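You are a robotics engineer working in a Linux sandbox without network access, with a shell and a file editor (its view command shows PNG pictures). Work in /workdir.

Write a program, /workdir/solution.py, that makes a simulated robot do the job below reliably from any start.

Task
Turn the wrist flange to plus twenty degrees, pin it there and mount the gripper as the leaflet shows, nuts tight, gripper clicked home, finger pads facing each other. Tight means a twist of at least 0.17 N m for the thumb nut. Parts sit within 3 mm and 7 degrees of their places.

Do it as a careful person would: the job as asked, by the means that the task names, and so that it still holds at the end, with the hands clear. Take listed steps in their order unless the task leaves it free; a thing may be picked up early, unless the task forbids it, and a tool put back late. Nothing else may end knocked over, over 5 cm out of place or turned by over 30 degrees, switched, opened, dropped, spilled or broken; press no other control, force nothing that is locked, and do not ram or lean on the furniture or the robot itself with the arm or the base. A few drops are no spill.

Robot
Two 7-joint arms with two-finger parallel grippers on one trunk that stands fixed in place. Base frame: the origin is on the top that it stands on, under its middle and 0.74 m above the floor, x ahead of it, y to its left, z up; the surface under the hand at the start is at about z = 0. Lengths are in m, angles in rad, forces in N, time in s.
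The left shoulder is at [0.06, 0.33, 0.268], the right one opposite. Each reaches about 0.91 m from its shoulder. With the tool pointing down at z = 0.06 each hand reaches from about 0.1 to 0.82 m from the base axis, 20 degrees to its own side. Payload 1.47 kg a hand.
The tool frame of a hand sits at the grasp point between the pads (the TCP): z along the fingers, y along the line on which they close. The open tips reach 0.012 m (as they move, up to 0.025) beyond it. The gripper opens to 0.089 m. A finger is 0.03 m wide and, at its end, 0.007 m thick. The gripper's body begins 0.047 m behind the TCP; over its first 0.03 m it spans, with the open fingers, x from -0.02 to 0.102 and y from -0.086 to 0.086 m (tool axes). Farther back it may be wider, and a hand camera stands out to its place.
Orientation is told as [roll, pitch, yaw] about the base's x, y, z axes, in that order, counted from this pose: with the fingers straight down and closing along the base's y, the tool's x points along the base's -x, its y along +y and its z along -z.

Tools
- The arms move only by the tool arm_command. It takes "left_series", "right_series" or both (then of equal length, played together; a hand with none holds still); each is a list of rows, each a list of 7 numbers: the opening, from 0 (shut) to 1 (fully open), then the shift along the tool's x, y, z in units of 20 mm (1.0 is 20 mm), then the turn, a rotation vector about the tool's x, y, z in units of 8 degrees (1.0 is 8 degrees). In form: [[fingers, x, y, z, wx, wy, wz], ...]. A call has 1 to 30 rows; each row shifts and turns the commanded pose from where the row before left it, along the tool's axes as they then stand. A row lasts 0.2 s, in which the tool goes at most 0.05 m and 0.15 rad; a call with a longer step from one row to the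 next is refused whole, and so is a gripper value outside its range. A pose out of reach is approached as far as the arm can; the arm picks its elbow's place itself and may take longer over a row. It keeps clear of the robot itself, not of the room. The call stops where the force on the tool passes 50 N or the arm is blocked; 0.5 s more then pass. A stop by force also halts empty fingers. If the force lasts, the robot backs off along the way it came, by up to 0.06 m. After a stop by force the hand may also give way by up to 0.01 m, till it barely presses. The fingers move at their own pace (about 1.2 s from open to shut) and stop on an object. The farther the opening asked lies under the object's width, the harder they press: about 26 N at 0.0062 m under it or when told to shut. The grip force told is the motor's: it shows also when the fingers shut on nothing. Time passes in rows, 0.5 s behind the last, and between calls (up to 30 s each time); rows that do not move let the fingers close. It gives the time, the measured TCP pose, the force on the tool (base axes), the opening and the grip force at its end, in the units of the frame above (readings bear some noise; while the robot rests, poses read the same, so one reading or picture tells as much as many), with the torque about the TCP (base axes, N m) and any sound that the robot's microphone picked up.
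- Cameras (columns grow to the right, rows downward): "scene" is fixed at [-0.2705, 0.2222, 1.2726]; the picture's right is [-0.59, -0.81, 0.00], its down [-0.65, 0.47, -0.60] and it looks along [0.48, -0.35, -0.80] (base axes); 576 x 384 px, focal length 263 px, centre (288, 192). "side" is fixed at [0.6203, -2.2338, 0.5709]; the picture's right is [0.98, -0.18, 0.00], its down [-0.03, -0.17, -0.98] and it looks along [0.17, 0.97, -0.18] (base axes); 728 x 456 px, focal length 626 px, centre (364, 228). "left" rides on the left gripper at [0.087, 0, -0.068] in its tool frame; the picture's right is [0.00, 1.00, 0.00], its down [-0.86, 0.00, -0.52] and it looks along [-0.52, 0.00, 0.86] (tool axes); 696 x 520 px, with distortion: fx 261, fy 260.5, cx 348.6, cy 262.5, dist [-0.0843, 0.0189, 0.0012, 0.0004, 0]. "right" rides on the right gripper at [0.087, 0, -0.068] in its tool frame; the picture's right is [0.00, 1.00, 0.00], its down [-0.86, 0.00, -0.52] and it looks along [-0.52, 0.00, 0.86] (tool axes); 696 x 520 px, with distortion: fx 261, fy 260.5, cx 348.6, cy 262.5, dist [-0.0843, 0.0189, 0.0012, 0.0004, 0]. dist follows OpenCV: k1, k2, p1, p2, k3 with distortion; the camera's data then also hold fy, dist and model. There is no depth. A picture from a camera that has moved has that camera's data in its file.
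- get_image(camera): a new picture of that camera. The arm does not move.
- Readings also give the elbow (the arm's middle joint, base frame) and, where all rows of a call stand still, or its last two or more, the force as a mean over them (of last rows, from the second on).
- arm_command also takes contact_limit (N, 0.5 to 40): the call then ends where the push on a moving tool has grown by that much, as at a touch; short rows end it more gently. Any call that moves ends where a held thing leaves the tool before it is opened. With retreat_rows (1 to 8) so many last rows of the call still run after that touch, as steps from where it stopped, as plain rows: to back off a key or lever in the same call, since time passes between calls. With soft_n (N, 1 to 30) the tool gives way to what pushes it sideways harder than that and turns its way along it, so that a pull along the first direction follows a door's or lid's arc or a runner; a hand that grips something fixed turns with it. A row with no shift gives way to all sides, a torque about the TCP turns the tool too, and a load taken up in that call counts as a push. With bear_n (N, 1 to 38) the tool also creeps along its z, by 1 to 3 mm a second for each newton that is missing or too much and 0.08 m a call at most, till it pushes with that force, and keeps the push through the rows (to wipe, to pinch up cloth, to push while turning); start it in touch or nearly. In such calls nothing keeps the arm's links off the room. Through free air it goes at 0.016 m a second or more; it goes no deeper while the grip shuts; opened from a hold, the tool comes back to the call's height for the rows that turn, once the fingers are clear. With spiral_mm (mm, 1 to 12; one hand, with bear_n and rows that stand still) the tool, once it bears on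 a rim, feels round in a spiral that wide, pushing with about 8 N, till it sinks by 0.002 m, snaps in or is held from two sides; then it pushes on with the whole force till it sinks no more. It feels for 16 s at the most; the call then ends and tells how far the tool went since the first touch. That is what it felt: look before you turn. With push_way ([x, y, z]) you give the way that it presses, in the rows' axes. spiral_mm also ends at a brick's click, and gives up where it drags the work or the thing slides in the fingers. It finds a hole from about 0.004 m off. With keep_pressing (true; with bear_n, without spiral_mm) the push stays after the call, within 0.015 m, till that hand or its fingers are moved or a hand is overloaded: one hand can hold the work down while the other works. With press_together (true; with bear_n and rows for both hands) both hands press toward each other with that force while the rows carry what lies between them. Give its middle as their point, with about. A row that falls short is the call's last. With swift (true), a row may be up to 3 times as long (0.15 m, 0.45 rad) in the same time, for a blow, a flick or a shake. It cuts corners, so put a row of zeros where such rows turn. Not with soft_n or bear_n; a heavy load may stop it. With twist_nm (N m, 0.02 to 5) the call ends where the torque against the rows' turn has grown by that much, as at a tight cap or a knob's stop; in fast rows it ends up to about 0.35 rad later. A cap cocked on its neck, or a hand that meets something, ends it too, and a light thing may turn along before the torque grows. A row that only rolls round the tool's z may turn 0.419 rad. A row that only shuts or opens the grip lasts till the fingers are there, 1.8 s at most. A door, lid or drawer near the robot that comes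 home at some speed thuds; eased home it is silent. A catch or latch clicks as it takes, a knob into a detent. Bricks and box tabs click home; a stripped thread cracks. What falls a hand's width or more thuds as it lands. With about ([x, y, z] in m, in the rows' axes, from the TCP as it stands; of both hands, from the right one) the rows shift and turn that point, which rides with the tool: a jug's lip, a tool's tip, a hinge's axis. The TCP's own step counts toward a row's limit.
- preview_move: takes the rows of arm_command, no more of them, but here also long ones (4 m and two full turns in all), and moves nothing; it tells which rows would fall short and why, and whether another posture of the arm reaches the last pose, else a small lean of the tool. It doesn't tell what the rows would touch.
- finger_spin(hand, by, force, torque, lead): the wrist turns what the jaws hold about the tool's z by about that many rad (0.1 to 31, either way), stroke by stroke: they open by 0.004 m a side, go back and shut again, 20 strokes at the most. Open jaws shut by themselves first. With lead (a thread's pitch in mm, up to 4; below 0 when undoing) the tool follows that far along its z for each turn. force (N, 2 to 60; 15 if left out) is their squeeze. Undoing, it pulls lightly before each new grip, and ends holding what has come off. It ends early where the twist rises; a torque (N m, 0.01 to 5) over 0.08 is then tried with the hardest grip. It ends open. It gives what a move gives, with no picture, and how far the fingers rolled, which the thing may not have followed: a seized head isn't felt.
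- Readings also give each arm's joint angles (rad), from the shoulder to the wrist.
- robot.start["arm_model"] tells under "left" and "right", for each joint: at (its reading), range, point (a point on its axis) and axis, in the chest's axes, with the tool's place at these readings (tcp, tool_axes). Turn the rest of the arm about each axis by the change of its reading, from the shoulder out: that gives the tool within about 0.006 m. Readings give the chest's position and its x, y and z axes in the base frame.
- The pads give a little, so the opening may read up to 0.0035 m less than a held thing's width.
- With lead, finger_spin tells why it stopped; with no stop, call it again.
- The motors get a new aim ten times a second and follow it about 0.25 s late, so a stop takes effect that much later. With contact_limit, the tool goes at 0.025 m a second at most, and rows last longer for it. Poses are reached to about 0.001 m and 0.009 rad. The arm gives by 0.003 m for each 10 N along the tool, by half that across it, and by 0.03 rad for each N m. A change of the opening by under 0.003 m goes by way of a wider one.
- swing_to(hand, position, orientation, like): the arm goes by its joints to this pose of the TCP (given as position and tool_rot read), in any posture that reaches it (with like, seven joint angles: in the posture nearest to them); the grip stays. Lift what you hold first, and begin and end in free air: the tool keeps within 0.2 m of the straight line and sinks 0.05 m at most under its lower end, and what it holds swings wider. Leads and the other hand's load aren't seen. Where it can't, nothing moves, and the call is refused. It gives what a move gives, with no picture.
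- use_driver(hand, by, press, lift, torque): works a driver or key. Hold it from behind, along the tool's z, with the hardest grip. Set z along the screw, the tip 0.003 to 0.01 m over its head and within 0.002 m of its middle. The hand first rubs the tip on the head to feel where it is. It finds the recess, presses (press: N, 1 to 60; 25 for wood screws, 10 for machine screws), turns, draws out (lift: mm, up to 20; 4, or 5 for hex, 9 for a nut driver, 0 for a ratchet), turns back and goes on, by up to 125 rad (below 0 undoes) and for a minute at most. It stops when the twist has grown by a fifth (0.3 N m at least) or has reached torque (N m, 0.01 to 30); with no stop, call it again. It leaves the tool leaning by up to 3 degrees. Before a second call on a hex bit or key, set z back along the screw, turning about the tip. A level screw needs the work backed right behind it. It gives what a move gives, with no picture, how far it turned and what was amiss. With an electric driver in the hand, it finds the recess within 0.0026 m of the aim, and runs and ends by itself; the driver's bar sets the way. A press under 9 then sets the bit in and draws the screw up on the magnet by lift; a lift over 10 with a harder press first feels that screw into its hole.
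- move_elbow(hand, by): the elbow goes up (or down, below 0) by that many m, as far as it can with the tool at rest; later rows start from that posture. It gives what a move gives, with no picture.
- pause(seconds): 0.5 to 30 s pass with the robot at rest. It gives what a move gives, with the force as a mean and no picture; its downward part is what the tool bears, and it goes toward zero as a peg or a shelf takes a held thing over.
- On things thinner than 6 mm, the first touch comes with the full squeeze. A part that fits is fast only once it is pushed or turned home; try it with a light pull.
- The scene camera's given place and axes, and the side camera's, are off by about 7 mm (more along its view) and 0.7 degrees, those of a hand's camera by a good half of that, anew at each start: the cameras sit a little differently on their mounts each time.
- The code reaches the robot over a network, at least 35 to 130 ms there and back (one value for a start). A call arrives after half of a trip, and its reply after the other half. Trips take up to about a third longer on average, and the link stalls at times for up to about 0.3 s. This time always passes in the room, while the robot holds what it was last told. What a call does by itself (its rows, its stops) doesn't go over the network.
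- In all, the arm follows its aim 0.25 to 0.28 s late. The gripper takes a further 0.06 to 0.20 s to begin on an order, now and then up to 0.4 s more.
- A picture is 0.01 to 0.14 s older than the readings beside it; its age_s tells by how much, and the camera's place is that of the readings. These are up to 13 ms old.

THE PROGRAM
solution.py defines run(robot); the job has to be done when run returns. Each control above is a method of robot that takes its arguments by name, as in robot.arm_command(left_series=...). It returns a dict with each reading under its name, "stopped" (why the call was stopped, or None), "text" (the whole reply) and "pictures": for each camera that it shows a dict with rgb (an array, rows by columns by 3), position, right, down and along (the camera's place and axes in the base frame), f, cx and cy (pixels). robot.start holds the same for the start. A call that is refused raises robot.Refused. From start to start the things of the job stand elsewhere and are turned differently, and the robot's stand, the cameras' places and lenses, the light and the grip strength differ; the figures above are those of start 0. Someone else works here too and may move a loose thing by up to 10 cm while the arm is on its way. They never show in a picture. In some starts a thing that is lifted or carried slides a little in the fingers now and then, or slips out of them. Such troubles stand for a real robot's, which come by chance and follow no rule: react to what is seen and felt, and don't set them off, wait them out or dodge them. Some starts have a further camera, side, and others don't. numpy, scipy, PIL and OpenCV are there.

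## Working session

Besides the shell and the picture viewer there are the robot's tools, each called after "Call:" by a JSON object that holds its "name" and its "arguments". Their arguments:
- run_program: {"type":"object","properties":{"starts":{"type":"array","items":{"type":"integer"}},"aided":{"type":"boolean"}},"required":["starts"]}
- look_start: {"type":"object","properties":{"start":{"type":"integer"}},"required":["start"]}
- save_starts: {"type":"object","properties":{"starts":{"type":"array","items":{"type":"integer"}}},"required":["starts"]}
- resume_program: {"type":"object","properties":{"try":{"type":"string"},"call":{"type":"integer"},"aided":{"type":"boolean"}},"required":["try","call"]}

Start 0 reads:
time: 0.0
left_position: [0.4272, 0.1779, 0.2894]
left_tool_rot: [0.0, 0.0, 0.0]
left_force: [0.0, 0.1, -0.2]
left_ft_torque: [0.04, 0.02, -0.01]
left_gripper_width: 0.0888
left_gripper_force: 0.1
left_joint angles: [0.682, -0.284, -0.257, 2.147, -0.075, 1.272, -2.684]
left_elbow: [0.0447, 0.358, 0.5616]
right_position: [0.3613, -0.1514, 0.355]
right_tool_rot: [0.0, 0.0, 0.0]
right_force: [-0.4, 0.1, -0.6]
right_ft_torque: [0.02, 0.02, 0.0]
right_gripper_width: 0.0889
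right_gripper_force: 0.0
right_joint angles: [1.012, -0.466, -0.361, 2.089, -0.161, 1.494, -2.442]
right_elbow: [0.0293, -0.4156, 0.5514]
chest position: [-0.0001, -0.0, 0.2681]
chest axes: [[1.0, -0.0002, 0.0], [0.0002, 1.0, 0.0], [0.0, 0.0, 1.0]]
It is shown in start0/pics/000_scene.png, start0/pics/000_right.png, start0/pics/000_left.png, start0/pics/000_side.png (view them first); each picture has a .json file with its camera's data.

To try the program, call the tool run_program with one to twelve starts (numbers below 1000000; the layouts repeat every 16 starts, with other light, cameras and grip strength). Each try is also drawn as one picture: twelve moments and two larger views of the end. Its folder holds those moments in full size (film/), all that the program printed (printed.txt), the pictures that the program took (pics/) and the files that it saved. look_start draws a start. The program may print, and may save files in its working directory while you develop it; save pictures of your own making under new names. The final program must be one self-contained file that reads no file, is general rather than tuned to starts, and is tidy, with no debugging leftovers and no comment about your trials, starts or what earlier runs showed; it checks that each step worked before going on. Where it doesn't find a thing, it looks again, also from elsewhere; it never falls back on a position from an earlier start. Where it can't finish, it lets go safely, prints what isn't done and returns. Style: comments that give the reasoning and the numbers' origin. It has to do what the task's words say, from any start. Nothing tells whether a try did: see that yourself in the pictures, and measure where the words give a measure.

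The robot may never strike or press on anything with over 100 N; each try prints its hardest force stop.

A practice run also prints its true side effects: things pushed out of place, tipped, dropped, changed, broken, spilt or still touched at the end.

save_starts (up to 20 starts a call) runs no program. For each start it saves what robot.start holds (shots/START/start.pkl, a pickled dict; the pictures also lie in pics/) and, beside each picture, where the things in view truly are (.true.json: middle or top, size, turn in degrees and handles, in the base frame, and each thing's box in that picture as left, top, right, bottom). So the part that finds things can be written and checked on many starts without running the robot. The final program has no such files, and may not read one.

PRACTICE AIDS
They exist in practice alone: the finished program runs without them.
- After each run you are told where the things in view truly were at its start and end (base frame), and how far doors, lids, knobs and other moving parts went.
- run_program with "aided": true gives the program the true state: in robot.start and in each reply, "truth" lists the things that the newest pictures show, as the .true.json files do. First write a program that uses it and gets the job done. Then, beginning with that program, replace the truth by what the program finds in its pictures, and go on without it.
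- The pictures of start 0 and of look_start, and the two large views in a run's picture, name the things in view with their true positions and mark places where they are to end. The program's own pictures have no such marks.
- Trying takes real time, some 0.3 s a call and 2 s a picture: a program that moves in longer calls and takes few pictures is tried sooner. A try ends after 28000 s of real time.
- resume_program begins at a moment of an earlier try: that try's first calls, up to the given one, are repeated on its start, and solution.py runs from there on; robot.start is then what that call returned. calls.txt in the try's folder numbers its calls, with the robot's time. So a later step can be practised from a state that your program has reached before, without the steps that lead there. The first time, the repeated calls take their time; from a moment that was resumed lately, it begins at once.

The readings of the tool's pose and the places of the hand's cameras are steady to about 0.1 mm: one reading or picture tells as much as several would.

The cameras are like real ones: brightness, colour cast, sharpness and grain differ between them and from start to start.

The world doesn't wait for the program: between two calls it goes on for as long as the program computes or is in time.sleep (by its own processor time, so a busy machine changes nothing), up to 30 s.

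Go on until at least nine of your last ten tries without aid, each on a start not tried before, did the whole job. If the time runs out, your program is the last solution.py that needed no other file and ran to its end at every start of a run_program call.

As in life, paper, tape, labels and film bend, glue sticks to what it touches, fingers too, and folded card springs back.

```bash
cd /workdir; ls -laR . | head -50; cat start0/pics/*.json; nproc; free -g
```

```text
.:
total 16
drwxr-xr-x  4 agent agent 4096 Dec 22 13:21 .
drwxr-xr-x 22 root  root  4096 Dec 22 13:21 ..
drwxr-xr-x  2 agent agent 4096 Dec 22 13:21 pics
drwxr-xr-x  3 agent agent 4096 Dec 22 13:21 start0

./pics:
total 8
drwxr-xr-x 2 agent agent 4096 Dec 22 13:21 .
drwxr-xr-x 4 agent agent 4096 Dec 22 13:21 ..

./start0:
total 12
drwxr-xr-x 3 agent agent 4096 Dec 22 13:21 .
drwxr-xr-x 4 agent agent 4096 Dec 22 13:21 ..
drwxr-xr-x 2 agent agent 4096 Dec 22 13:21 pics

./start0/pics:
total 1652
drwxr-xr-x 2 agent agent   4096 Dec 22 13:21 .
drwxr-xr-x 3 agent agent   4096 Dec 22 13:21 ..
-rw-r--r-- 1 agent agent    271 Jan  1  1970 000_left.json
-rw-r--r-- 1 agent agent 429919 Jan  1  1970 000_left.png
-rw-r--r-- 1 agent agent    273 Jan  1  1970 000_right.json
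-rw-r--r-- 1 agent agent 453308 Jan  1  1970 000_right.png
-rw-r--r-- 1 agent agent    200 Jan  1  1970 000_scene.json
-rw-r--r-- 1 agent agent 346996 Jan  1  1970 000_scene.png
-rw-r--r-- 1 agent agent    198 Jan  1  1970 000_side.json
-rw-r--r-- 1 agent agent 433177 Jan  1  1970 000_side.png
{"position": [0.3408, 0.1789, 0.3574], "right": [-0.003, 1.0, 0.0006], "down": [0.8564, 0.0023, 0.5163], "along": [0.5163, 0.0021, -0.8564], "f": 261.0, "cx": 348.6, "cy": 262.5, "fy": 260.5, "dist": [-0.0843, 0.0189, 0.0012, 0.0004, 0], "model": "radial", "age_s": 0.05}{"position": [0.2749, -0.151, 0.4232], "right": [-0.0024, 1.0, 0.0005], "down": [0.8562, 0.0018, 0.5166], "along": [0.5167, 0.0017, -0.8562], "f": 261.0, "cx": 348.6, "cy": 262.5, "fy": 260.5, "dist": [-0.0843, 0.0189, 0.0012, 0.0004, 0], "model": "radial", "age_s": 0.029}{"position": [-0.2705, 0.2222, 1.2726], "right": [-0.5923, -0.8057, 0.0], "down": [-0.6459, 0.4749, -0.5977], "along": [0.4816, -0.3541, -0.8017], "f": 263.4, "cx": 288.0, "cy": 192.0, "age_s": 0.042}{"position": [0.6203, -2.2338, 0.5709], "right": [0.9844, -0.1757, 0.0], "down": [-0.0309, -0.1733, -0.9844], "along": [0.173, 0.9691, -0.1761], "f": 626.4, "cx": 364.0, "cy": 228.0, "age_s": 0.023}2
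               total        used        free      shared  buff/cache   available
Mem:               3           0           3           0           0           3
Swap:              0           0           0
```

View /workdir/start0/pics/000_scene.png

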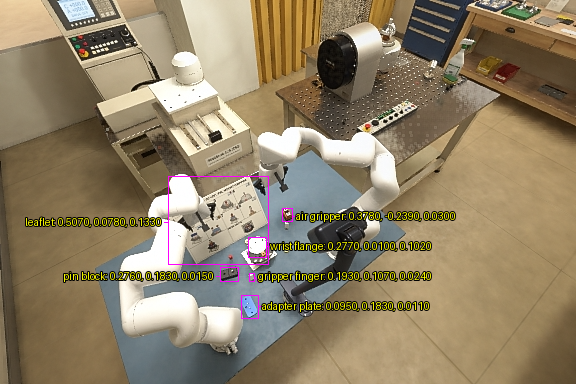

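View /workdir/start0/pics/000_right.png

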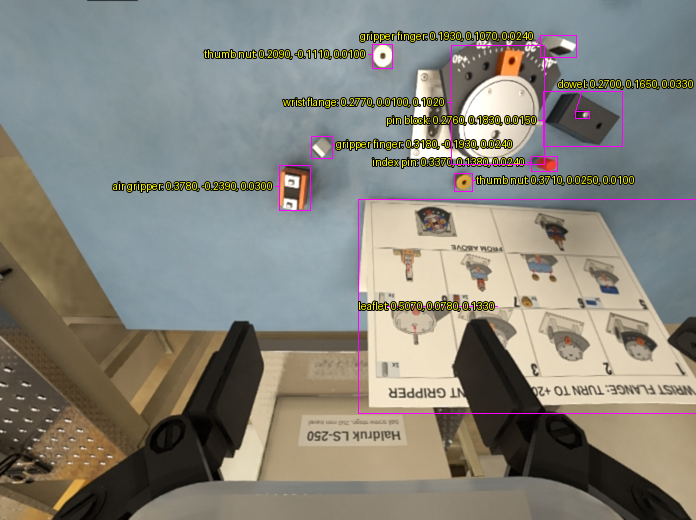

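View /workdir/start0/pics/000_left.png

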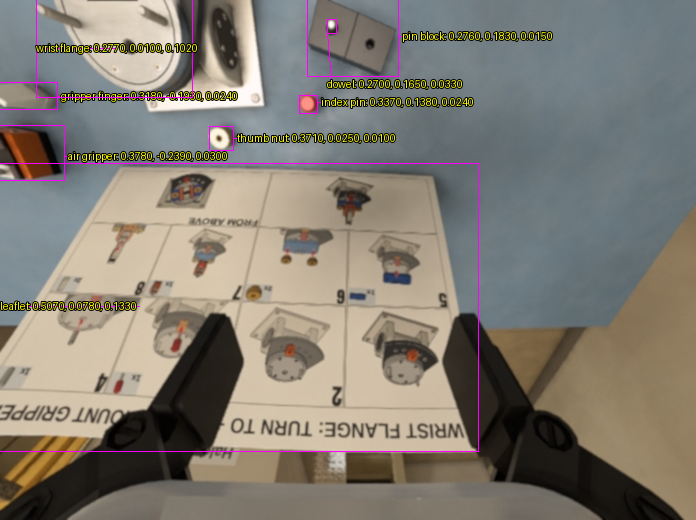

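View /workdir/start0/pics/000_side.png

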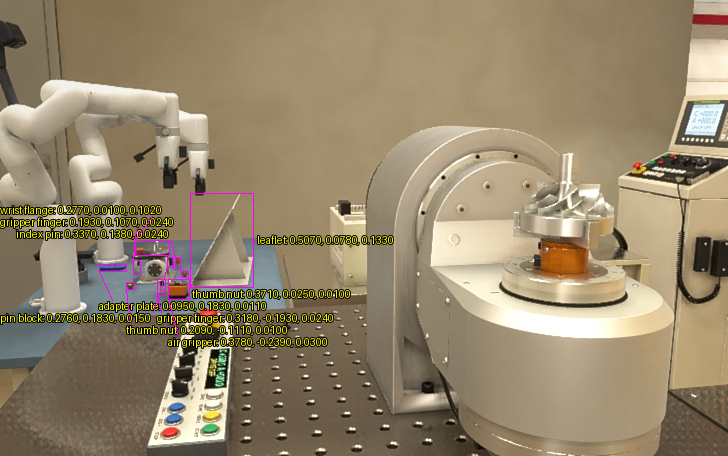

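Call:
{"name": "save_starts", "arguments": {"starts": [0,1,2,3,4,5,6,7,8,9,10,11,12,13,14,15]}}

```text
shots/0: start.pkl, pics/000_scene.true.json, pics/000_right.true.json, pics/000_left.true.json, pics/000_side.true.json
shots/1: start.pkl, pics/000_scene.true.json, pics/000_right.true.json, pics/000_left.true.json, pics/000_side.true.json
shots/2: start.pkl, pics/000_scene.true.json, pics/000_right.true.json, pics/000_left.true.json, pics/000_side.true.json
shots/3: start.pkl, pics/000_scene.true.json, pics/000_right.true.json, pics/000_left.true.json, pics/000_side.true.json
shots/4: start.pkl, pics/000_scene.true.json, pics/000_right.true.json, pics/000_left.true.json, pics/000_side.true.json
shots/5: start.pkl, pics/000_scene.true.json, pics/000_right.true.json, pics/000_left.true.json, pics/000_side.true.json
shots/6: start.pkl, pics/000_scene.true.json, pics/000_right.true.json, pics/000_left.true.json, pics/000_side.true.json
shots/7: start.pkl, pics/000_scene.true.json, pics/000_right.true.json, pics/000_left.true.json, pics/000_side.true.json
shots/8: start.pkl, pics/000_scene.true.json, pics/000_right.true.json, pics/000_left.true.json, pics/000_side.true.json
shots/9: start.pkl, pics/000_scene.true.json, pics/000_right.true.json, pics/000_left.true.json, pics/000_side.true.json
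shots/10: start.pkl, pics/000_scene.true.json, pics/000_right.true.json, pics/000_left.true.json, pics/000_side.true.json
shots/11: start.pkl, pics/000_scene.true.json, pics/000_right.true.json, pics/000_left.true.json, pics/000_side.true.json
shots/12: start.pkl, pics/000_scene.true.json, pics/000_right.true.json, pics/000_left.true.json, pics/000_side.true.json
shots/13: start.pkl, pics/000_scene.true.json, pics/000_right.true.json, pics/000_left.true.json, pics/000_side.true.json
shots/14: start.pkl, pics/000_scene.true.json, pics/000_right.true.json, pics/000_left.true.json, pics/000_side.true.json
shots/15: start.pkl, pics/000_scene.true.json, pics/000_right.true.json, pics/000_left.true.json, pics/000_side.true.json
```

```bash
cd /workdir; ls -R shots | head -40; for f in shots/0/pics/*.true.json; do echo $f; cat $f; echo; done; python3 -c "
import pickle
d=pickle.load(open('shots/0/start.pkl','rb'))
for k,v in d.items():
    if k!='pictures': print(k,repr(v))
for k,v in d['pictures'].items(): print(k,{a:(b if a!='rgb' else b.shape) for a,b in v.items()})
"; python3 -c "import cv2,scipy,numpy,sys;print(cv2.__version__,scipy.__version__,numpy.__version__,sys.version)"; pip list 2>/dev/null
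```

```text
shots:
0
1
10
11
12
13
14
15
2
3
4
5
6
7
8
9

shots/0:
pics
start.pkl

shots/0/pics:
000_left.json
000_left.png
000_left.true.json
000_right.json
000_right.png
000_right.true.json
000_scene.json
000_scene.png
000_scene.true.json
000_side.json
000_side.png
000_side.true.json

shots/1:
pics
start.pkl

shots/0/pics/000_left.true.json
{"time_s": 0.0, "things": [{"name": "index pin", "centre": [0.337, 0.138, 0.024], "size": [0.017, 0.017, 0.047], "yaw": -129.0, "tilt": 0, "foot_top_z": [0.0, 0.047], "box": [299, 95, 317, 113]}, {"name": "dowel", "centre": [0.27, 0.165, 0.033], "size": [0.008, 0.008, 0.022], "yaw": -109.0, "tilt": 0, "foot_top_z": [0.022, 0.044], "box": [327, 19, 336, 33]}, {"name": "adapter plate", "centre": [0.095, 0.183, 0.011], "size": [0.09, 0.048, 0.021], "yaw": -6.0, "tilt": 0, "foot_top_z": [0.0, 0.021]}, {"name": "gripper finger", "centre": [0.193, 0.107, 0.024], "size": [0.018, 0.019, 0.048], "yaw": -105.0, "tilt": 0, "foot_top_z": [0.0, 0.048]}, {"name": "gripper finger", "centre": [0.318, -0.193, 0.024], "size": [0.018, 0.019, 0.048], "yaw": -137.0, "tilt": 0, "foot_top_z": [0.0, 0.048], "box": [-9, 82, 57, 109]}, {"name": "thumb nut", "centre": [0.371, 0.025, 0.01], "size": [0.025, 0.025, 0.019], "yaw": -166.0, "tilt": 0, "foot_top_z": [0.0, 0.019], "box": [209, 126, 233, 150]}, {"name": "thumb nut", "centre": [0.209, -0.111, 0.01], "size": [0.025, 0.025, 0.019], "yaw": 178.0, "tilt": 0, "foot_top_z": [0.0, 0.019]}, {"name": "air gripper", "centre": [0.378, -0.239, 0.03], "size": [0.038, 0.054, 0.06], "yaw": 79.0, "tilt": 0, "foot_top_z": [0.0, 0.06], "box": [-7, 125, 64, 180]}, {"name": "leaflet", "centre": [0.507, 0.078, 0.133], "size": [0.42, 0.193, 0.265], "yaw": -93.0, "tilt": 0, "foot_top_z": [0.0, 0.265], "box": [-10, 163, 478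, 451]}, {"name": "wrist flange", "centre": [0.277, 0.01, 0.102], "handles": [[0.225, 0.01, 0.103]], "moves": "turns", "axis": [0.0, 0.0, 1.0], "pivot": [0.28, 0.01, 0.0], "now": -0.0, "shut_open": [-45.0, 45.0], "box": [36, -3, 192, 97]}, {"name": "pin block", "centre": [0.276, 0.183, 0.015], "size": [0.08, 0.04, 0.03], "yaw": -109.0, "tilt": 0, "foot_top_z": [0.0, 0.03], "box": [307, -4, 398, 76]}]}
shots/0/pics/000_right.true.json
{"time_s": 0.0, "things": [{"name": "index pin", "centre": [0.337, 0.138, 0.024], "size": [0.017, 0.017, 0.047], "yaw": -129.0, "tilt": 0, "foot_top_z": [0.0, 0.047], "box": [531, 156, 557, 171]}, {"name": "dowel", "centre": [0.27, 0.165, 0.033], "size": [0.008, 0.008, 0.022], "yaw": -109.0, "tilt": 0, "foot_top_z": [0.022, 0.044], "box": [575, 111, 589, 118]}, {"name": "adapter plate", "centre": [0.095, 0.183, 0.011], "size": [0.09, 0.048, 0.021], "yaw": -6.0, "tilt": 0, "foot_top_z": [0.0, 0.021]}, {"name": "gripper finger", "centre": [0.193, 0.107, 0.024], "size": [0.018, 0.019, 0.048], "yaw": -105.0, "tilt": 0, "foot_top_z": [0.0, 0.048], "box": [540, 35, 576, 57]}, {"name": "gripper finger", "centre": [0.318, -0.193, 0.024], "size": [0.018, 0.019, 0.048], "yaw": -137.0, "tilt": 0, "foot_top_z": [0.0, 0.048], "box": [311, 136, 332, 158]}, {"name": "thumb nut", "centre": [0.371, 0.025, 0.01], "size": [0.025, 0.025, 0.019], "yaw": -166.0, "tilt": 0, "foot_top_z": [0.0, 0.019], "box": [454, 173, 472, 191]}, {"name": "thumb nut", "centre": [0.209, -0.111, 0.01], "size": [0.025, 0.025, 0.019], "yaw": 178.0, "tilt": 0, "foot_top_z": [0.0, 0.019], "box": [372, 44, 392, 68]}, {"name": "air gripper", "centre": [0.378, -0.239, 0.03], "size": [0.038, 0.054, 0.06], "yaw": 79.0, "tilt": 0, "foot_top_z": [0.0, 0.06], "box": [279, 165, 310, 210]}, {"name":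 "leaflet", "centre": [0.507, 0.078, 0.133], "size": [0.42, 0.193, 0.265], "yaw": -93.0, "tilt": 0, "foot_top_z": [0.0, 0.265], "box": [358, 199, 707, 413]}, {"name": "wrist flange", "centre": [0.277, 0.01, 0.102], "handles": [[0.225, 0.01, 0.103]], "moves": "turns", "axis": [0.0, 0.0, 1.0], "pivot": [0.28, 0.01, 0.0], "now": -0.0, "shut_open": [-45.0, 45.0], "box": [451, 45, 544, 164]}, {"name": "pin block", "centre": [0.276, 0.183, 0.015], "size": [0.08, 0.04, 0.03], "yaw": -109.0, "tilt": 0, "foot_top_z": [0.0, 0.03], "box": [543, 91, 622, 146]}]}
shots/0/pics/000_scene.true.json
{"time_s": 0.0, "things": [{"name": "index pin", "centre": [0.337, 0.138, 0.024], "size": [0.017, 0.017, 0.047], "yaw": -129.0, "tilt": 0, "foot_top_z": [0.0, 0.047]}, {"name": "dowel", "centre": [0.27, 0.165, 0.033], "size": [0.008, 0.008, 0.022], "yaw": -109.0, "tilt": 0, "foot_top_z": [0.022, 0.044]}, {"name": "adapter plate", "centre": [0.095, 0.183, 0.011], "size": [0.09, 0.048, 0.021], "yaw": -6.0, "tilt": 0, "foot_top_z": [0.0, 0.021], "box": [241, 295, 258, 318]}, {"name": "gripper finger", "centre": [0.193, 0.107, 0.024], "size": [0.018, 0.019, 0.048], "yaw": -105.0, "tilt": 0, "foot_top_z": [0.0, 0.048], "box": [249, 273, 254, 281]}, {"name": "gripper finger", "centre": [0.318, -0.193, 0.024], "size": [0.018, 0.019, 0.048], "yaw": -137.0, "tilt": 0, "foot_top_z": [0.0, 0.048]}, {"name": "thumb nut", "centre": [0.371, 0.025, 0.01], "size": [0.025, 0.025, 0.019], "yaw": -166.0, "tilt": 0, "foot_top_z": [0.0, 0.019]}, {"name": "thumb nut", "centre": [0.209, -0.111, 0.01], "size": [0.025, 0.025, 0.019], "yaw": 178.0, "tilt": 0, "foot_top_z": [0.0, 0.019]}, {"name": "air gripper", "centre": [0.378, -0.239, 0.03], "size": [0.038, 0.054, 0.06], "yaw": 79.0, "tilt": 0, "foot_top_z": [0.0, 0.06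], "box": [282, 208, 292, 221]}, {"name": "leaflet", "centre": [0.507, 0.078, 0.133], "size": [0.42, 0.193, 0.265], "yaw": -93.0, "tilt": 0, "foot_top_z": [0.0, 0.265], "box": [168, 176, 268, 264]}, {"name": "wrist flange", "centre": [0.277, 0.01, 0.102], "handles": [[0.225, 0.01, 0.103]], "moves": "turns", "axis": [0.0, 0.0, 1.0], "pivot": [0.28, 0.01, 0.0], "now": -0.0, "shut_open": [-45.0, 45.0], "box": [248, 237, 266, 257]}, {"name": "pin block", "centre": [0.276, 0.183, 0.015], "size": [0.08, 0.04, 0.03], "yaw": -109.0, "tilt": 0, "foot_top_z": [0.0, 0.03], "box": [220, 267, 238, 281]}]}
shots/0/pics/000_side.true.json
{"time_s": 0.0, "things": [{"name": "index pin", "centre": [0.337, 0.138, 0.024], "size": [0.017, 0.017, 0.047], "yaw": -129.0, "tilt": 0, "foot_top_z": [0.0, 0.047], "box": [175, 257, 180, 269]}, {"name": "dowel", "centre": [0.27, 0.165, 0.033], "size": [0.008, 0.008, 0.022], "yaw": -109.0, "tilt": 0, "foot_top_z": [0.022, 0.044]}, {"name": "adapter plate", "centre": [0.095, 0.183, 0.011], "size": [0.09, 0.048, 0.021], "yaw": -6.0, "tilt": 0, "foot_top_z": [0.0, 0.021], "box": [99, 264, 126, 271]}, {"name": "gripper finger", "centre": [0.193, 0.107, 0.024], "size": [0.018, 0.019, 0.048], "yaw": -105.0, "tilt": 0, "foot_top_z": [0.0, 0.048], "box": [133, 260, 140, 274]}, {"name": "gripper finger", "centre": [0.318, -0.193, 0.024], "size": [0.018, 0.019, 0.048], "yaw": -137.0, "tilt": 0, "foot_top_z": [0.0, 0.048], "box": [157, 279, 165, 295]}, {"name": "thumb nut", "centre": [0.371, 0.025, 0.01], "size": [0.025, 0.025, 0.019], "yaw": -166.0, "tilt": 0, "foot_top_z": [0.0, 0.019], "box": [181, 271, 188, 277]}, {"name": "thumb nut", "centre": [0.209, -0.111, 0.01], "size": [0.025, 0.025, 0.019], "yaw": 178.0, "tilt": 0, "foot_top_z": [0.0, 0.019], "box":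 [126, 282, 134, 289]}, {"name": "air gripper", "centre": [0.378, -0.239, 0.03], "size": [0.038, 0.054, 0.06], "yaw": 79.0, "tilt": 0, "foot_top_z": [0.0, 0.06], "box": [168, 279, 189, 299]}, {"name": "leaflet", "centre": [0.507, 0.078, 0.133], "size": [0.42, 0.193, 0.265], "yaw": -93.0, "tilt": 0, "foot_top_z": [0.0, 0.265], "box": [190, 193, 253, 287]}, {"name": "wrist flange", "centre": [0.277, 0.01, 0.102], "handles": [[0.225, 0.01, 0.103]], "moves": "turns", "axis": [0.0, 0.0, 1.0], "pivot": [0.28, 0.01, 0.0], "now": -0.0, "shut_open": [-45.0, 45.0], "box": [135, 240, 169, 255]}, {"name": "pin block", "centre": [0.276, 0.183, 0.015], "size": [0.08, 0.04, 0.03], "yaw": -109.0, "tilt": 0, "foot_top_z": [0.0, 0.03], "box": [167, 257, 173, 267]}]}
stopped None
text 'time: 0.0\nleft_position: [0.4272, 0.1779, 0.2894]\nleft_tool_rot: [0.0, 0.0, 0.0]\nleft_force: [0.0, 0.1, -0.2]\nleft_ft_torque: [0.04, 0.02, -0.01]\nleft_gripper_width: 0.0888\nleft_gripper_force: 0.1\nleft_joint angles: [0.682, -0.284, -0.257, 2.147, -0.075, 1.272, -2.684]\nleft_elbow: [0.0447, 0.358, 0.5616]\nright_position: [0.3613, -0.1514, 0.355]\nright_tool_rot: [0.0, 0.0, 0.0]\nright_force: [-0.4, 0.1, -0.6]\nright_ft_torque: [0.02, 0.02, 0.0]\nright_gripper_width: 0.0889\nright_gripper_force: 0.0\nright_joint angles: [1.012, -0.466, -0.361, 2.089, -0.161, 1.494, -2.442]\nright_elbow: [0.0293, -0.4156, 0.5514]\nchest position: [-0.0001, -0.0, 0.2681]\nchest axes: [[1.0, -0.0002, 0.0], [0.0002, 1.0, 0.0], [0.0, 0.0, 1.0]]'
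time 0.0
left_position [0.4272, 0.1779, 0.2894]
left_tool_rot [0.0, 0.0, 0.0]
left_force [0.0, 0.1, -0.2]
left_ft_torque [0.04, 0.02, -0.01]
left_gripper_width 0.0888
left_gripper_force 0.1
left_joint angles [0.682, -0.284, -0.257, 2.147, -0.075, 1.272, -2.684]
left_elbow [0.0447, 0.358, 0.5616]
right_position [0.3613, -0.1514, 0.355]
right_tool_rot [0.0, 0.0, 0.0]
right_force [-0.4, 0.1, -0.6]
right_ft_torque [0.02, 0.02, 0.0]
right_gripper_width 0.0889
right_gripper_force 0.0
right_joint angles [1.012, -0.466, -0.361, 2.089, -0.161, 1.494, -2.442]
right_elbow [0.0293, -0.4156, 0.5514]
chest position [-0.0001, -0.0, 0.2681]
chest axes [[1.0, -0.0002, 0.0], [0.0002, 1.0, 0.0], [0.0, 0.0, 1.0]]
arm_model {'left': {'at': [0.68312, -0.28431, -0.25674, 2.14623, -0.07453, 1.27165, -2.68362], 'range': [[-3.05433, 3.05433], [-2.02458, 2.05949], [-3.05433, 3.05433], [-0.05236, 3.15905], [-3.05433, 3.05433], [-1.65806, 3.10669], [-3.05433, 3.05433]], 'point': [[0.06, 0.33, 0.0], [0.06, 0.33, 0.0], [-0.0037, 0.3819, 0.2813], [0.0425, 0.3614, 0.2955], [0.359, 0.2118, 0.2684], [0.359, 0.2118, 0.2684], [0.4271, 0.1781, 0.1714]], 'axis': [[0.0, 0.0, -1.0], [0.6312, 0.7757, 0.0], [0.2175, -0.177, -0.9599], [0.4214, 0.9041, -0.0712], [-0.857, 0.4227, 0.2948], [0.4424, 0.8968, 0.0], [0.0001, 0.0, 1.0]], 'slides': [False, False, False, False, False, False, False], 'tcp': [0.4271, 0.1781, 0.0216], 'tool_axes': [[-1.0, 0.0002, 0.0001], [0.0002, 1.0, 0.0], [-0.0001, 0.0, -1.0]]}, 'right': {'at': [1.01159, -0.46583, -0.36076, 2.08881, -0.1597, 1.49365, -2.44241], 'range': [[-3.05433, 3.05433], [-2.02458, 2.05949], [-3.05433, 3.05433], [-0.05236, 3.15905], [-3.05433, 3.05433], [-1.65806, 3.10669], [-3.05433, 3.05433]], 'point': [[0.06, -0.33, 0.0], [0.06, -0.33, 0.0], [-0.0098, -0.4416, 0.2618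], [0.0292, -0.4142, 0.2839], [0.303, -0.2001, 0.3337], [0.303, -0.2001, 0.3337], [0.3612, -0.1513, 0.2367]], 'axis': [[0.0, 0.0, 1.0], [-0.8476, 0.5306, 0.0], [-0.2384, -0.3808, 0.8934], [-0.6258, 0.7637, 0.1586], [0.7633, 0.6414, -0.0771], [-0.6434, 0.7656, -0.0001], [0.0, -0.0001, -1.0]], 'slides': [False, False, False, False, False, False, False], 'tcp': [0.3612, -0.1513, 0.0869], 'tool_axes': [[-1.0, 0.0002, 0.0], [0.0002, 1.0, -0.0001], [0.0, -0.0001, -1.0]]}}
scene {'position': array([-0.2705,  0.2222,  1.2726]), 'right': array([-0.5923, -0.8057,  0.    ]), 'down': array([-0.6459,  0.4749, -0.5977]), 'along': array([ 0.4816, -0.3541, -0.8017]), 'f': 263.4, 'cx': 288.0, 'cy': 192.0, 'age_s': 0.042, 'rgb': (384, 576, 3)}
right {'position': array([ 0.2749, -0.151 ,  0.4232]), 'right': array([-2.4e-03,  1.0e+00,  5.0e-04]), 'down': array([0.8562, 0.0018, 0.5166]), 'along': array([ 0.5167,  0.0017, -0.8562]), 'f': 261.0, 'cx': 348.6, 'cy': 262.5, 'fy': 260.5, 'dist': array([-0.0843,  0.0189,  0.0012,  0.0004,  0.    ]), 'model': 'radial', 'age_s': 0.029, 'rgb': (520, 696, 3)}
left {'position': array([0.3408, 0.1789, 0.3574]), 'right': array([-3.e-03,  1.e+00,  6.e-04]), 'down': array([0.8564, 0.0023, 0.5163]), 'along': array([ 0.5163,  0.0021, -0.8564]), 'f': 261.0, 'cx': 348.6, 'cy': 262.5, 'fy': 260.5, 'dist': array([-0.0843,  0.0189,  0.0012,  0.0004,  0.    ]), 'model': 'radial', 'age_s': 0.05, 'rgb': (520, 696, 3)}
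side {'position': array([ 0.6203, -2.2338,  0.5709]), 'right': array([ 0.9844, -0.1757,  0.    ]), 'down': array([-0.0309, -0.1733, -0.9844]), 'along': array([ 0.173 ,  0.9691, -0.1761]), 'f': 626.4, 'cx': 364.0, 'cy': 228.0, 'age_s': 0.023, 'rgb': (456, 728, 3)}
4.12.0 1.16.1 2.3.5 3.13.15 (main, Aug  5 2026, 12:25:43) [GCC 15.3.0]
```

```bash
cd /workdir; cat > /tmp/ov.py <<'E'
import json,pickle,numpy as np,cv2
for s in range(16):
    d=pickle.load(open(f'shots/{s}/start.pkl','rb'))
    t=json.load(open(f'shots/{s}/pics/000_scene.true.json'))['things']
    print('---',s,d['left_position'],d['right_position'],d['left_tool_rot'],d['chest position'],'scene',d['pictures']['scene']['position'],d['pictures']['scene']['f'],d['pictures']['scene']['rgb'].shape,d['pictures']['left']['f'],d['pictures']['left']['rgb'].shape, d['pictures']['left']['position']-d['left_position'])
    for x in t:
        print('   ',x['name'],x['centre'],x.get('size'),x.get('yaw'),x.get('handles',''),x.get('pivot',''),x.get('now',''))
E
python3 /tmp/ov.py
```

```text
--- 0 [0.4272, 0.1779, 0.2894] [0.3613, -0.1514, 0.355] [0.0, 0.0, 0.0] [-0.0001, -0.0, 0.2681] scene [-0.2705  0.2222  1.2726] 263.4 (384, 576, 3) 261.0 (520, 696, 3) [-0.0864  0.001   0.068 ]
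    index pin [0.337, 0.138, 0.024] [0.017, 0.017, 0.047] -129.0   
    dowel [0.27, 0.165, 0.033] [0.008, 0.008, 0.022] -109.0   
    adapter plate [0.095, 0.183, 0.011] [0.09, 0.048, 0.021] -6.0   
    gripper finger [0.193, 0.107, 0.024] [0.018, 0.019, 0.048] -105.0   
    gripper finger [0.318, -0.193, 0.024] [0.018, 0.019, 0.048] -137.0   
    thumb nut [0.371, 0.025, 0.01] [0.025, 0.025, 0.019] -166.0   
    thumb nut [0.209, -0.111, 0.01] [0.025, 0.025, 0.019] 178.0   
    air gripper [0.378, -0.239, 0.03] [0.038, 0.054, 0.06] 79.0   
    leaflet [0.507, 0.078, 0.133] [0.42, 0.193, 0.265] -93.0   
    wrist flange [0.277, 0.01, 0.102] None None [[0.225, 0.01, 0.103]] [0.28, 0.01, 0.0] -0.0
    pin block [0.276, 0.183, 0.015] [0.08, 0.04, 0.03] -109.0   
--- 1 [0.3887, 0.298, 0.2841] [0.4468, -0.1205, 0.2802] [0.0, 0.0, 0.0] [0.0, 0.0001, 0.268] scene [-0.0129  0.262   1.4231] 279.7 (384, 576, 3) 261.0 (520, 696, 3) [-0.0858  0.0006  0.0682]
    index pin [0.342, -0.041, 0.024] [0.017, 0.017, 0.047] -143.0   
    dowel [0.266, 0.218, 0.033] [0.008, 0.008, 0.022] -96.0   
    adapter plate [0.37, 0.225, 0.011] [0.09, 0.048, 0.021] 168.0   
    gripper finger [0.34, -0.254, 0.024] [0.018, 0.019, 0.048] -37.0   
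    gripper finger [0.099, -0.058, 0.024] [0.018, 0.019, 0.048] 134.0   
    thumb nut [0.359, -0.132, 0.01] [0.025, 0.025, 0.019] 79.0   
    thumb nut [0.099, 0.015, 0.01] [0.025, 0.025, 0.019] 83.0   
    air gripper [0.233, -0.079, 0.03] [0.038, 0.054, 0.06] -99.0   
    leaflet [0.546, 0.019, 0.133] [0.42, 0.193, 0.265] -90.0   
    pin block [0.268, 0.238, 0.015] [0.08, 0.04, 0.03] -96.0   
    wrist flange [0.227, 0.06, 0.102] None None [[0.175, 0.06, 0.103]] [0.23, 0.06, 0.0] -0.0
--- 2 [0.3442, 0.1865, 0.3423] [0.3815, -0.0886, 0.3785] [0.0, 0.0, 0.0] [-0.0001, -0.0002, 0.2681] scene [-0.1865  0.277   1.246 ] 322.0 (384, 576, 3) 261.0 (520, 696, 3) [-0.0871  0.      0.0675]
    index pin [0.278, -0.03, 0.024] [0.017, 0.017, 0.047] -15.0   
    dowel [0.344, 0.259, 0.033] [0.008, 0.008, 0.022] -119.0   
    adapter plate [0.425, 0.123, 0.011] [0.09, 0.048, 0.021] 116.0   
    gripper finger [0.201, -0.156, 0.024] [0.018, 0.019, 0.048] -41.0   
    gripper finger [0.216, -0.044, 0.024] [0.018, 0.019, 0.048] 11.0   
    thumb nut [0.295, -0.183, 0.01] [0.025, 0.025, 0.019] 71.0   
    thumb nut [0.22, 0.005, 0.01] [0.025, 0.025, 0.019] 136.0   
    air gripper [0.268, -0.275, 0.03] [0.038, 0.054, 0.06] -64.0   
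    wrist flange [0.277, 0.11, 0.102] None None [[0.225, 0.11, 0.103]] [0.28, 0.11, 0.0] -0.0
    pin block [0.353, 0.276, 0.015] [0.08, 0.04, 0.03] -119.0   
    leaflet [0.595, 0.148, 0.133] [0.42, 0.193, 0.265] -90.0   
--- 3 [0.3673, 0.1358, 0.3173] [0.4075, -0.2194, 0.3126] [0.0, 0.0, 0.0] [-0.0001, 0.0001, 0.268] scene [-0.0961  0.0031  0.7784] 263.4 (384, 576, 3) 261.0 (520, 696, 3) [-0.0862  0.0006  0.0678]
    index pin [0.135, 0.218, 0.024] [0.017, 0.017, 0.047] -48.0   
    dowel [0.306, 0.167, 0.033] [0.008, 0.008, 0.022] -105.0   
    adapter plate [0.086, 0.082, 0.011] [0.09, 0.048, 0.021] -74.0   
    gripper finger [0.168, -0.238, 0.024] [0.018, 0.019, 0.048] 173.0   
    gripper finger [0.391, -0.202, 0.024] [0.018, 0.019, 0.048] 167.0   
    thumb nut [0.325, -0.056, 0.01] [0.025, 0.025, 0.019] 167.0   
    thumb nut [0.118, -0.209, 0.01] [0.025, 0.025, 0.019] -132.0   
    air gripper [0.252, -0.225, 0.03] [0.038, 0.054, 0.06] -173.0   
    leaflet [0.531, 0.143, 0.133] [0.42, 0.193, 0.265] -99.0   
    wrist flange [0.227, 0.01, 0.102] None None [[0.175, 0.01, 0.103]] [0.23, 0.01, 0.0] -0.0
    pin block [0.311, 0.186, 0.015] [0.08, 0.04, 0.03] -105.0   
--- 4 [0.3855, 0.2555, 0.2954] [0.3762, -0.1091, 0.373] [0.0, -0.002, 0.0] [0.0, 0.0001, 0.2681] scene [-0.0189  0.2087  1.3682] 259.2 (384, 576, 3) 261.0 (520, 696, 3) [-0.0875  0.0003  0.0675]
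    index pin [0.367, 0.164, 0.024] [0.017, 0.017, 0.047] 81.0   
    adapter plate [0.282, 0.2, 0.011] [0.09, 0.048, 0.021] 2.0   
    gripper finger [0.255, -0.08, 0.024] [0.018, 0.019, 0.048] -33.0   
    gripper finger [0.283, -0.154, 0.024] [0.018, 0.019, 0.048] -171.0   
    thumb nut [0.315, -0.064, 0.01] [0.025, 0.025, 0.019] -176.0   
    air gripper [0.377, 0.026, 0.03] [0.038, 0.054, 0.06] 29.0   
    wrist flange [0.227, 0.01, 0.102] None None [[0.175, 0.01, 0.103]] [0.23, 0.01, 0.0] -0.0
    leaflet [0.538, 0.014, 0.133] [0.42, 0.193, 0.265] -89.0   
    pin block [0.1, 0.071, 0.015] [0.08, 0.04, 0.03] -124.0   
--- 5 [0.3954, 0.336, 0.3043] [0.4627, -0.0122, 0.3143] [0.0, 0.0, 0.0] [-0.0001, 0.0, 0.2679] scene [-0.4513  0.4744  1.5632] 386.8 (384, 576, 3) 261.0 (520, 696, 3) [-0.0859 -0.0002  0.0678]
    index pin [0.368, 0.178, 0.024] [0.017, 0.017, 0.047] 86.0   
    dowel [0.271, 0.183, 0.033] [0.008, 0.008, 0.022] -96.0   
    adapter plate [0.34, 0.317, 0.011] [0.09, 0.048, 0.021] 94.0   
    gripper finger [0.27, -0.199, 0.024] [0.018, 0.019, 0.048] 169.0   
    gripper finger [0.402, -0.113, 0.024] [0.018, 0.019, 0.048] 164.0   
    thumb nut [0.083, 0.063, 0.01] [0.025, 0.025, 0.019] 11.0   
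    thumb nut [0.12, 0.11, 0.01] [0.025, 0.025, 0.019] 159.0   
    air gripper [0.362, 0.059, 0.03] [0.038, 0.054, 0.06] -61.0   
    leaflet [0.546, 0.096, 0.133] [0.42, 0.193, 0.265] -92.0   
    wrist flange [0.227, 0.06, 0.102] None None [[0.175, 0.06, 0.103]] [0.23, 0.06, 0.0] -0.0
    pin block [0.274, 0.203, 0.015] [0.08, 0.04, 0.03] -96.0   
--- 6 [0.4104, 0.214, 0.3241] [0.3664, -0.1387, 0.3196] [0.0, 0.0, 0.0] [-0.0001, -0.0, 0.268] scene [-0.2034  0.183   1.3833] 332.5 (384, 576, 3) 261.0 (520, 696, 3) [-0.0863 -0.0008  0.0677]
    index pin [0.376, 0.074, 0.024] [0.017, 0.017, 0.047] -63.0   
    dowel [0.304, 0.257, 0.033] [0.008, 0.008, 0.022] -56.0   
    adapter plate [0.305, -0.048, 0.011] [0.09, 0.048, 0.021] -128.0   
    gripper finger [0.45, -0.072, 0.024] [0.018, 0.019, 0.048] 120.0   
    gripper finger [0.204, -0.039, 0.024] [0.018, 0.019, 0.048] -77.0   
    thumb nut [0.436, 0.271, 0.01] [0.025, 0.025, 0.019] -89.0   
    thumb nut [0.111, -0.084, 0.01] [0.025, 0.025, 0.019] 109.0   
    air gripper [0.412, 0.196, 0.03] [0.038, 0.054, 0.06] 147.0   
    wrist flange [0.277, 0.11, 0.102] None None [[0.225, 0.11, 0.103]] [0.28, 0.11, 0.0] -0.0
    leaflet [0.592, 0.161, 0.133] [0.42, 0.193, 0.265] -86.0   
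    pin block [0.293, 0.273, 0.015] [0.08, 0.04, 0.03] -56.0   
--- 7 [0.4624, 0.0203, 0.3629] [0.3215, -0.2238, 0.3666] [0.0, 0.0, 0.0] [0.0, 0.0001, 0.2684] scene [-0.3366  0.2911  1.0348] 354.5 (384, 576, 3) 261.0 (520, 696, 3) [-0.0863 -0.0004  0.0679]
    index pin [0.304, 0.018, 0.024] [0.017, 0.017, 0.047] -122.0   
    dowel [0.14, 0.042, 0.033] [0.008, 0.008, 0.022] -90.0   
    adapter plate [0.34, 0.124, 0.011] [0.09, 0.048, 0.021] 179.0   
    gripper finger [0.361, -0.158, 0.024] [0.018, 0.019, 0.048] 69.0   
    gripper finger [0.123, -0.16, 0.024] [0.018, 0.019, 0.048] -99.0   
    thumb nut [0.265, -0.396, 0.01] [0.025, 0.025, 0.019] 138.0   
    thumb nut [0.247, -0.222, 0.01] [0.025, 0.025, 0.019] -165.0   
    air gripper [0.196, -0.287, 0.03] [0.038, 0.054, 0.06] 157.0   
    wrist flange [0.227, -0.09, 0.102] None None [[0.175, -0.09, 0.103]] [0.23, -0.09, 0.0] -0.0
    leaflet [0.516, -0.214, 0.133] [0.42, 0.193, 0.265] -85.0   
--- 8 [0.465, 0.2072, 0.2856] [0.355, -0.1651, 0.381] [0.0, 0.0, 0.0] [0.0001, -0.0, 0.2681] scene [-0.4812  0.3432  0.9793] 394.9 (384, 576, 3) 261.0 (520, 696, 3) [-0.0869 -0.0004  0.0678]
    index pin [0.326, -0.014, 0.024] [0.017, 0.017, 0.047] -152.0   
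    dowel [0.151, 0.167, 0.033] [0.008, 0.008, 0.022] -70.0   
    adapter plate [0.296, 0.238, 0.011] [0.09, 0.048, 0.021] -8.0   
    gripper finger [0.206, -0.293, 0.024] [0.018, 0.019, 0.048] 165.0   
    gripper finger [0.258, -0.205, 0.024] [0.018, 0.019, 0.048] 59.0   
    thumb nut [0.348, -0.064, 0.01] [0.025, 0.025, 0.019] -92.0   
    thumb nut [0.12, 0.017, 0.01] [0.025, 0.025, 0.019] -120.0   
    air gripper [0.018, -0.16, 0.03] [0.038, 0.054, 0.06] 55.0   
    leaflet [0.543, 0.103, 0.133] [0.42, 0.193, 0.265] -90.0   
    wrist flange [0.227, 0.01, 0.102] None None [[0.175, 0.01, 0.103]] [0.23, 0.01, 0.0] -0.0
    pin block [0.145, 0.186, 0.015] [0.08, 0.04, 0.03] -70.0   
--- 9 [0.4007, 0.2312, 0.3144] [0.3695, -0.129, 0.3601] [0.0, 0.0, 0.0] [0.0001, -0.0001, 0.268] scene [-0.3614  0.3609  0.9951] 353.5 (384, 576, 3) 261.0 (520, 696, 3) [-0.0868 -0.0002  0.0678]
    index pin [0.378, 0.277, 0.024] [0.017, 0.017, 0.047] -42.0   
    dowel [0.174, 0.188, 0.033] [0.008, 0.008, 0.022] -123.0   
    adapter plate [0.384, 0.15, 0.011] [0.09, 0.048, 0.021] 51.0   
    gripper finger [0.385, -0.135, 0.024] [0.018, 0.019, 0.048] 77.0   
    gripper finger [0.317, -0.139, 0.024] [0.018, 0.019, 0.048] 104.0   
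    thumb nut [0.139, 0.118, 0.01] [0.025, 0.025, 0.019] -142.0   
    thumb nut [0.238, -0.095, 0.01] [0.025, 0.025, 0.019] 27.0   
    air gripper [0.162, -0.252, 0.03] [0.038, 0.054, 0.06] 86.0   
    wrist flange [0.277, 0.01, 0.102] None None [[0.225, 0.01, 0.103]] [0.28, 0.01, 0.0] -0.0
    pin block [0.185, 0.205, 0.015] [0.08, 0.04, 0.03] -123.0   
    leaflet [0.604, 0.01, 0.133] [0.42, 0.193, 0.265] -90.0   
--- 10 [0.4103, 0.2913, 0.3638] [0.3806, -0.0928, 0.3315] [0.0, 0.0, 0.0] [0.0, 0.0, 0.2681] scene [-0.1222  0.2747  1.3707] 288.6 (384, 576, 3) 261.0 (520, 696, 3) [-0.0864  0.0009  0.0679]
    index pin [0.471, 0.174, 0.024] [0.017, 0.017, 0.047] -70.0   
    adapter plate [0.315, 0.173, 0.011] [0.09, 0.048, 0.021] 77.0   
    gripper finger [0.29, -0.406, 0.024] [0.018, 0.019, 0.048] -64.0   
    gripper finger [0.368, -0.122, 0.024] [0.018, 0.019, 0.048] 10.0   
    thumb nut [0.391, 0.075, 0.01] [0.025, 0.025, 0.019] -23.0   
    thumb nut [0.106, 0.006, 0.01] [0.025, 0.025, 0.019] 93.0   
    air gripper [0.446, 0.044, 0.03] [0.038, 0.054, 0.06] -174.0   
    wrist flange [0.277, 0.01, 0.102] None None [[0.225, 0.01, 0.103]] [0.28, 0.01, 0.0] -0.0
    leaflet [0.612, 0.125, 0.133] [0.42, 0.193, 0.265] -91.0   
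--- 11 [0.3764, 0.1086, 0.3275] [0.3805, -0.2636, 0.3193] [0.0, 0.0, 0.0] [0.0, -0.0002, 0.268] scene [-0.227  -0.0815  1.4847] 288.6 (384, 576, 3) 261.0 (520, 696, 3) [-0.0863  0.0008  0.0676]
    index pin [0.36, 0.186, 0.024] [0.017, 0.017, 0.047] 161.0   
    dowel [0.22, 0.039, 0.033] [0.008, 0.008, 0.022] -66.0   
    adapter plate [0.311, 0.091, 0.011] [0.09, 0.048, 0.021] 73.0   
    gripper finger [0.264, -0.422, 0.024] [0.018, 0.019, 0.048] -140.0   
    thumb nut [0.405, -0.066, 0.01] [0.025, 0.025, 0.019] -66.0   
    thumb nut [0.311, -0.422, 0.01] [0.025, 0.025, 0.019] -118.0   
    air gripper [0.289, -0.275, 0.03] [0.038, 0.054, 0.06] -124.0   
    wrist flange [0.227, -0.09, 0.102] None None [[0.175, -0.09, 0.103]] [0.23, -0.09, 0.0] -0.0
    leaflet [0.545, -0.1, 0.133] [0.42, 0.193, 0.265] -89.0   
    pin block [0.211, 0.057, 0.015] [0.08, 0.04, 0.03] -66.0   
--- 12 [0.3792, 0.0981, 0.3105] [0.3694, -0.2787, 0.3153] [0.0, 0.0, 0.0] [-0.0, 0.0002, 0.2679] scene [-0.3769  0.3472  1.1663] 291.4 (384, 576, 3) 261.0 (520, 696, 3) [-0.0861 -0.0003  0.0679]
    index pin [0.142, 0.04, 0.024] [0.017, 0.017, 0.047] 70.0   
    dowel [0.286, 0.131, 0.033] [0.008, 0.008, 0.022] -63.0   
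    adapter plate [0.171, 0.3, 0.011] [0.09, 0.048, 0.021] -87.0   
    gripper finger [0.236, -0.155, 0.024] [0.018, 0.019, 0.048] 107.0   
    gripper finger [0.17, -0.297, 0.024] [0.018, 0.019, 0.048] -129.0   
    thumb nut [0.227, -0.357, 0.01] [0.025, 0.025, 0.019] 108.0   
    thumb nut [0.306, -0.26, 0.01] [0.025, 0.025, 0.019] -68.0   
    air gripper [0.419, -0.133, 0.03] [0.038, 0.054, 0.06] 101.0   
    wrist flange [0.277, 0.01, 0.102] None None [[0.225, 0.01, 0.103]] [0.28, 0.01, 0.0] -0.0
    leaflet [0.576, 0.097, 0.133] [0.42, 0.193, 0.265] -93.0   
    pin block [0.277, 0.149, 0.015] [0.08, 0.04, 0.03] -63.0   
--- 13 [0.3893, 0.0428, 0.2832] [0.3602, -0.2909, 0.3205] [0.0, 0.0, 0.0] [-0.0002, -0.0001, 0.2681] scene [-0.1989  0.3816  0.953 ] 332.5 (384, 576, 3) 261.0 (520, 696, 3) [-0.0858  0.      0.0677]
    index pin [0.264, 0.091, 0.024] [0.017, 0.017, 0.047] -72.0   
    adapter plate [0.346, 0.145, 0.011] [0.09, 0.048, 0.021] -170.0   
    gripper finger [0.322, -0.379, 0.024] [0.018, 0.019, 0.048] -130.0   
    gripper finger [0.298, -0.304, 0.024] [0.018, 0.019, 0.048] 152.0   
    thumb nut [0.087, -0.084, 0.01] [0.025, 0.025, 0.019] 19.0   
    thumb nut [0.25, -0.418, 0.01] [0.025, 0.025, 0.019] -101.0   
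    air gripper [0.397, -0.01, 0.03] [0.038, 0.054, 0.06] 164.0   
    wrist flange [0.277, -0.04, 0.102] None None [[0.225, -0.04, 0.103]] [0.28, -0.04, 0.0] -0.0
    leaflet [0.543, -0.157, 0.133] [0.42, 0.193, 0.265] -88.0   
    pin block [0.138, 0.071, 0.015] [0.08, 0.04, 0.03] -84.0   
--- 14 [0.482, 0.0874, 0.3041] [0.3449, -0.1856, 0.3361] [0.0, 0.0, 0.0] [0.0001, 0.0001, 0.2679] scene [ 1.6641 -1.7906  1.2643] 507.7 (384, 576, 3) 261.0 (520, 696, 3) [-0.0875  0.0003  0.0684]
    index pin [0.081, 0.066, 0.024] [0.017, 0.017, 0.047] 106.0   
    dowel [0.228, 0.11, 0.033] [0.008, 0.008, 0.022] -91.0   
    adapter plate [0.244, 0.234, 0.011] [0.09, 0.048, 0.021] 38.0   
    gripper finger [0.34, -0.189, 0.024] [0.018, 0.019, 0.048] 99.0   
    gripper finger [0.331, -0.115, 0.024] [0.018, 0.019, 0.048] 147.0   
    thumb nut [0.33, -0.024, 0.01] [0.025, 0.025, 0.019] 92.0   
    thumb nut [0.265, -0.351, 0.01] [0.025, 0.025, 0.019] -68.0   
    air gripper [0.314, -0.276, 0.03] [0.038, 0.054, 0.06] 45.0   
    leaflet [0.528, 0.018, 0.133] [0.42, 0.193, 0.265] -92.0   
    wrist flange [0.227, -0.04, 0.102] None None [[0.175, -0.04, 0.103]] [0.23, -0.04, 0.0] -0.0
    pin block [0.229, 0.13, 0.015] [0.08, 0.04, 0.03] -91.0   
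--- 15 [0.4391, 0.1461, 0.2816] [0.3483, -0.1793, 0.3431] [0.0, 0.0, 0.0] [0.0001, 0.0, 0.268] scene [-0.0955  0.007   0.7792] 231.8 (384, 576, 3) 261.0 (520, 696, 3) [-0.0866 -0.0006  0.068 ]
    index pin [0.243, 0.003, 0.024] [0.017, 0.017, 0.047] -77.0   
    dowel [0.297, 0.257, 0.033] [0.008, 0.008, 0.022] -93.0   
    adapter plate [0.416, 0.148, 0.011] [0.09, 0.048, 0.021] 90.0   
    gripper finger [0.356, 0.139, 0.024] [0.018, 0.019, 0.048] -67.0   
    gripper finger [0.298, -0.098, 0.024] [0.018, 0.019, 0.048] 100.0   
    thumb nut [0.238, -0.193, 0.01] [0.025, 0.025, 0.019] -149.0   
    thumb nut [0.133, -0.145, 0.01] [0.025, 0.025, 0.019] 154.0   
    air gripper [0.399, 0.037, 0.03] [0.038, 0.054, 0.06] 175.0   
    leaflet [0.566, 0.209, 0.133] [0.42, 0.193, 0.265] -91.0   
    wrist flange [0.277, 0.11, 0.102] None None [[0.225, 0.11, 0.103]] [0.28, 0.11, 0.0] -0.0
    pin block [0.298, 0.277, 0.015] [0.08, 0.04, 0.03] -93.0   
```

```bash
cd /workdir; mkdir -p v; cat > /tmp/m.py <<'E'
import cv2,numpy as np
for cam in ['scene','right']:
    ims=[cv2.resize(cv2.imread(f'shots/{s}/pics/000_{cam}.png'),(480,340),interpolation=cv2.INTER_AREA) for s in range(16)]
    cv2.imwrite(f'v/all_{cam}.jpg',np.vstack([np.hstack(ims[i*4:i*4+4]) for i in range(4)]))
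E
python3 /tmp/m.py
```

```text
(no output)
```

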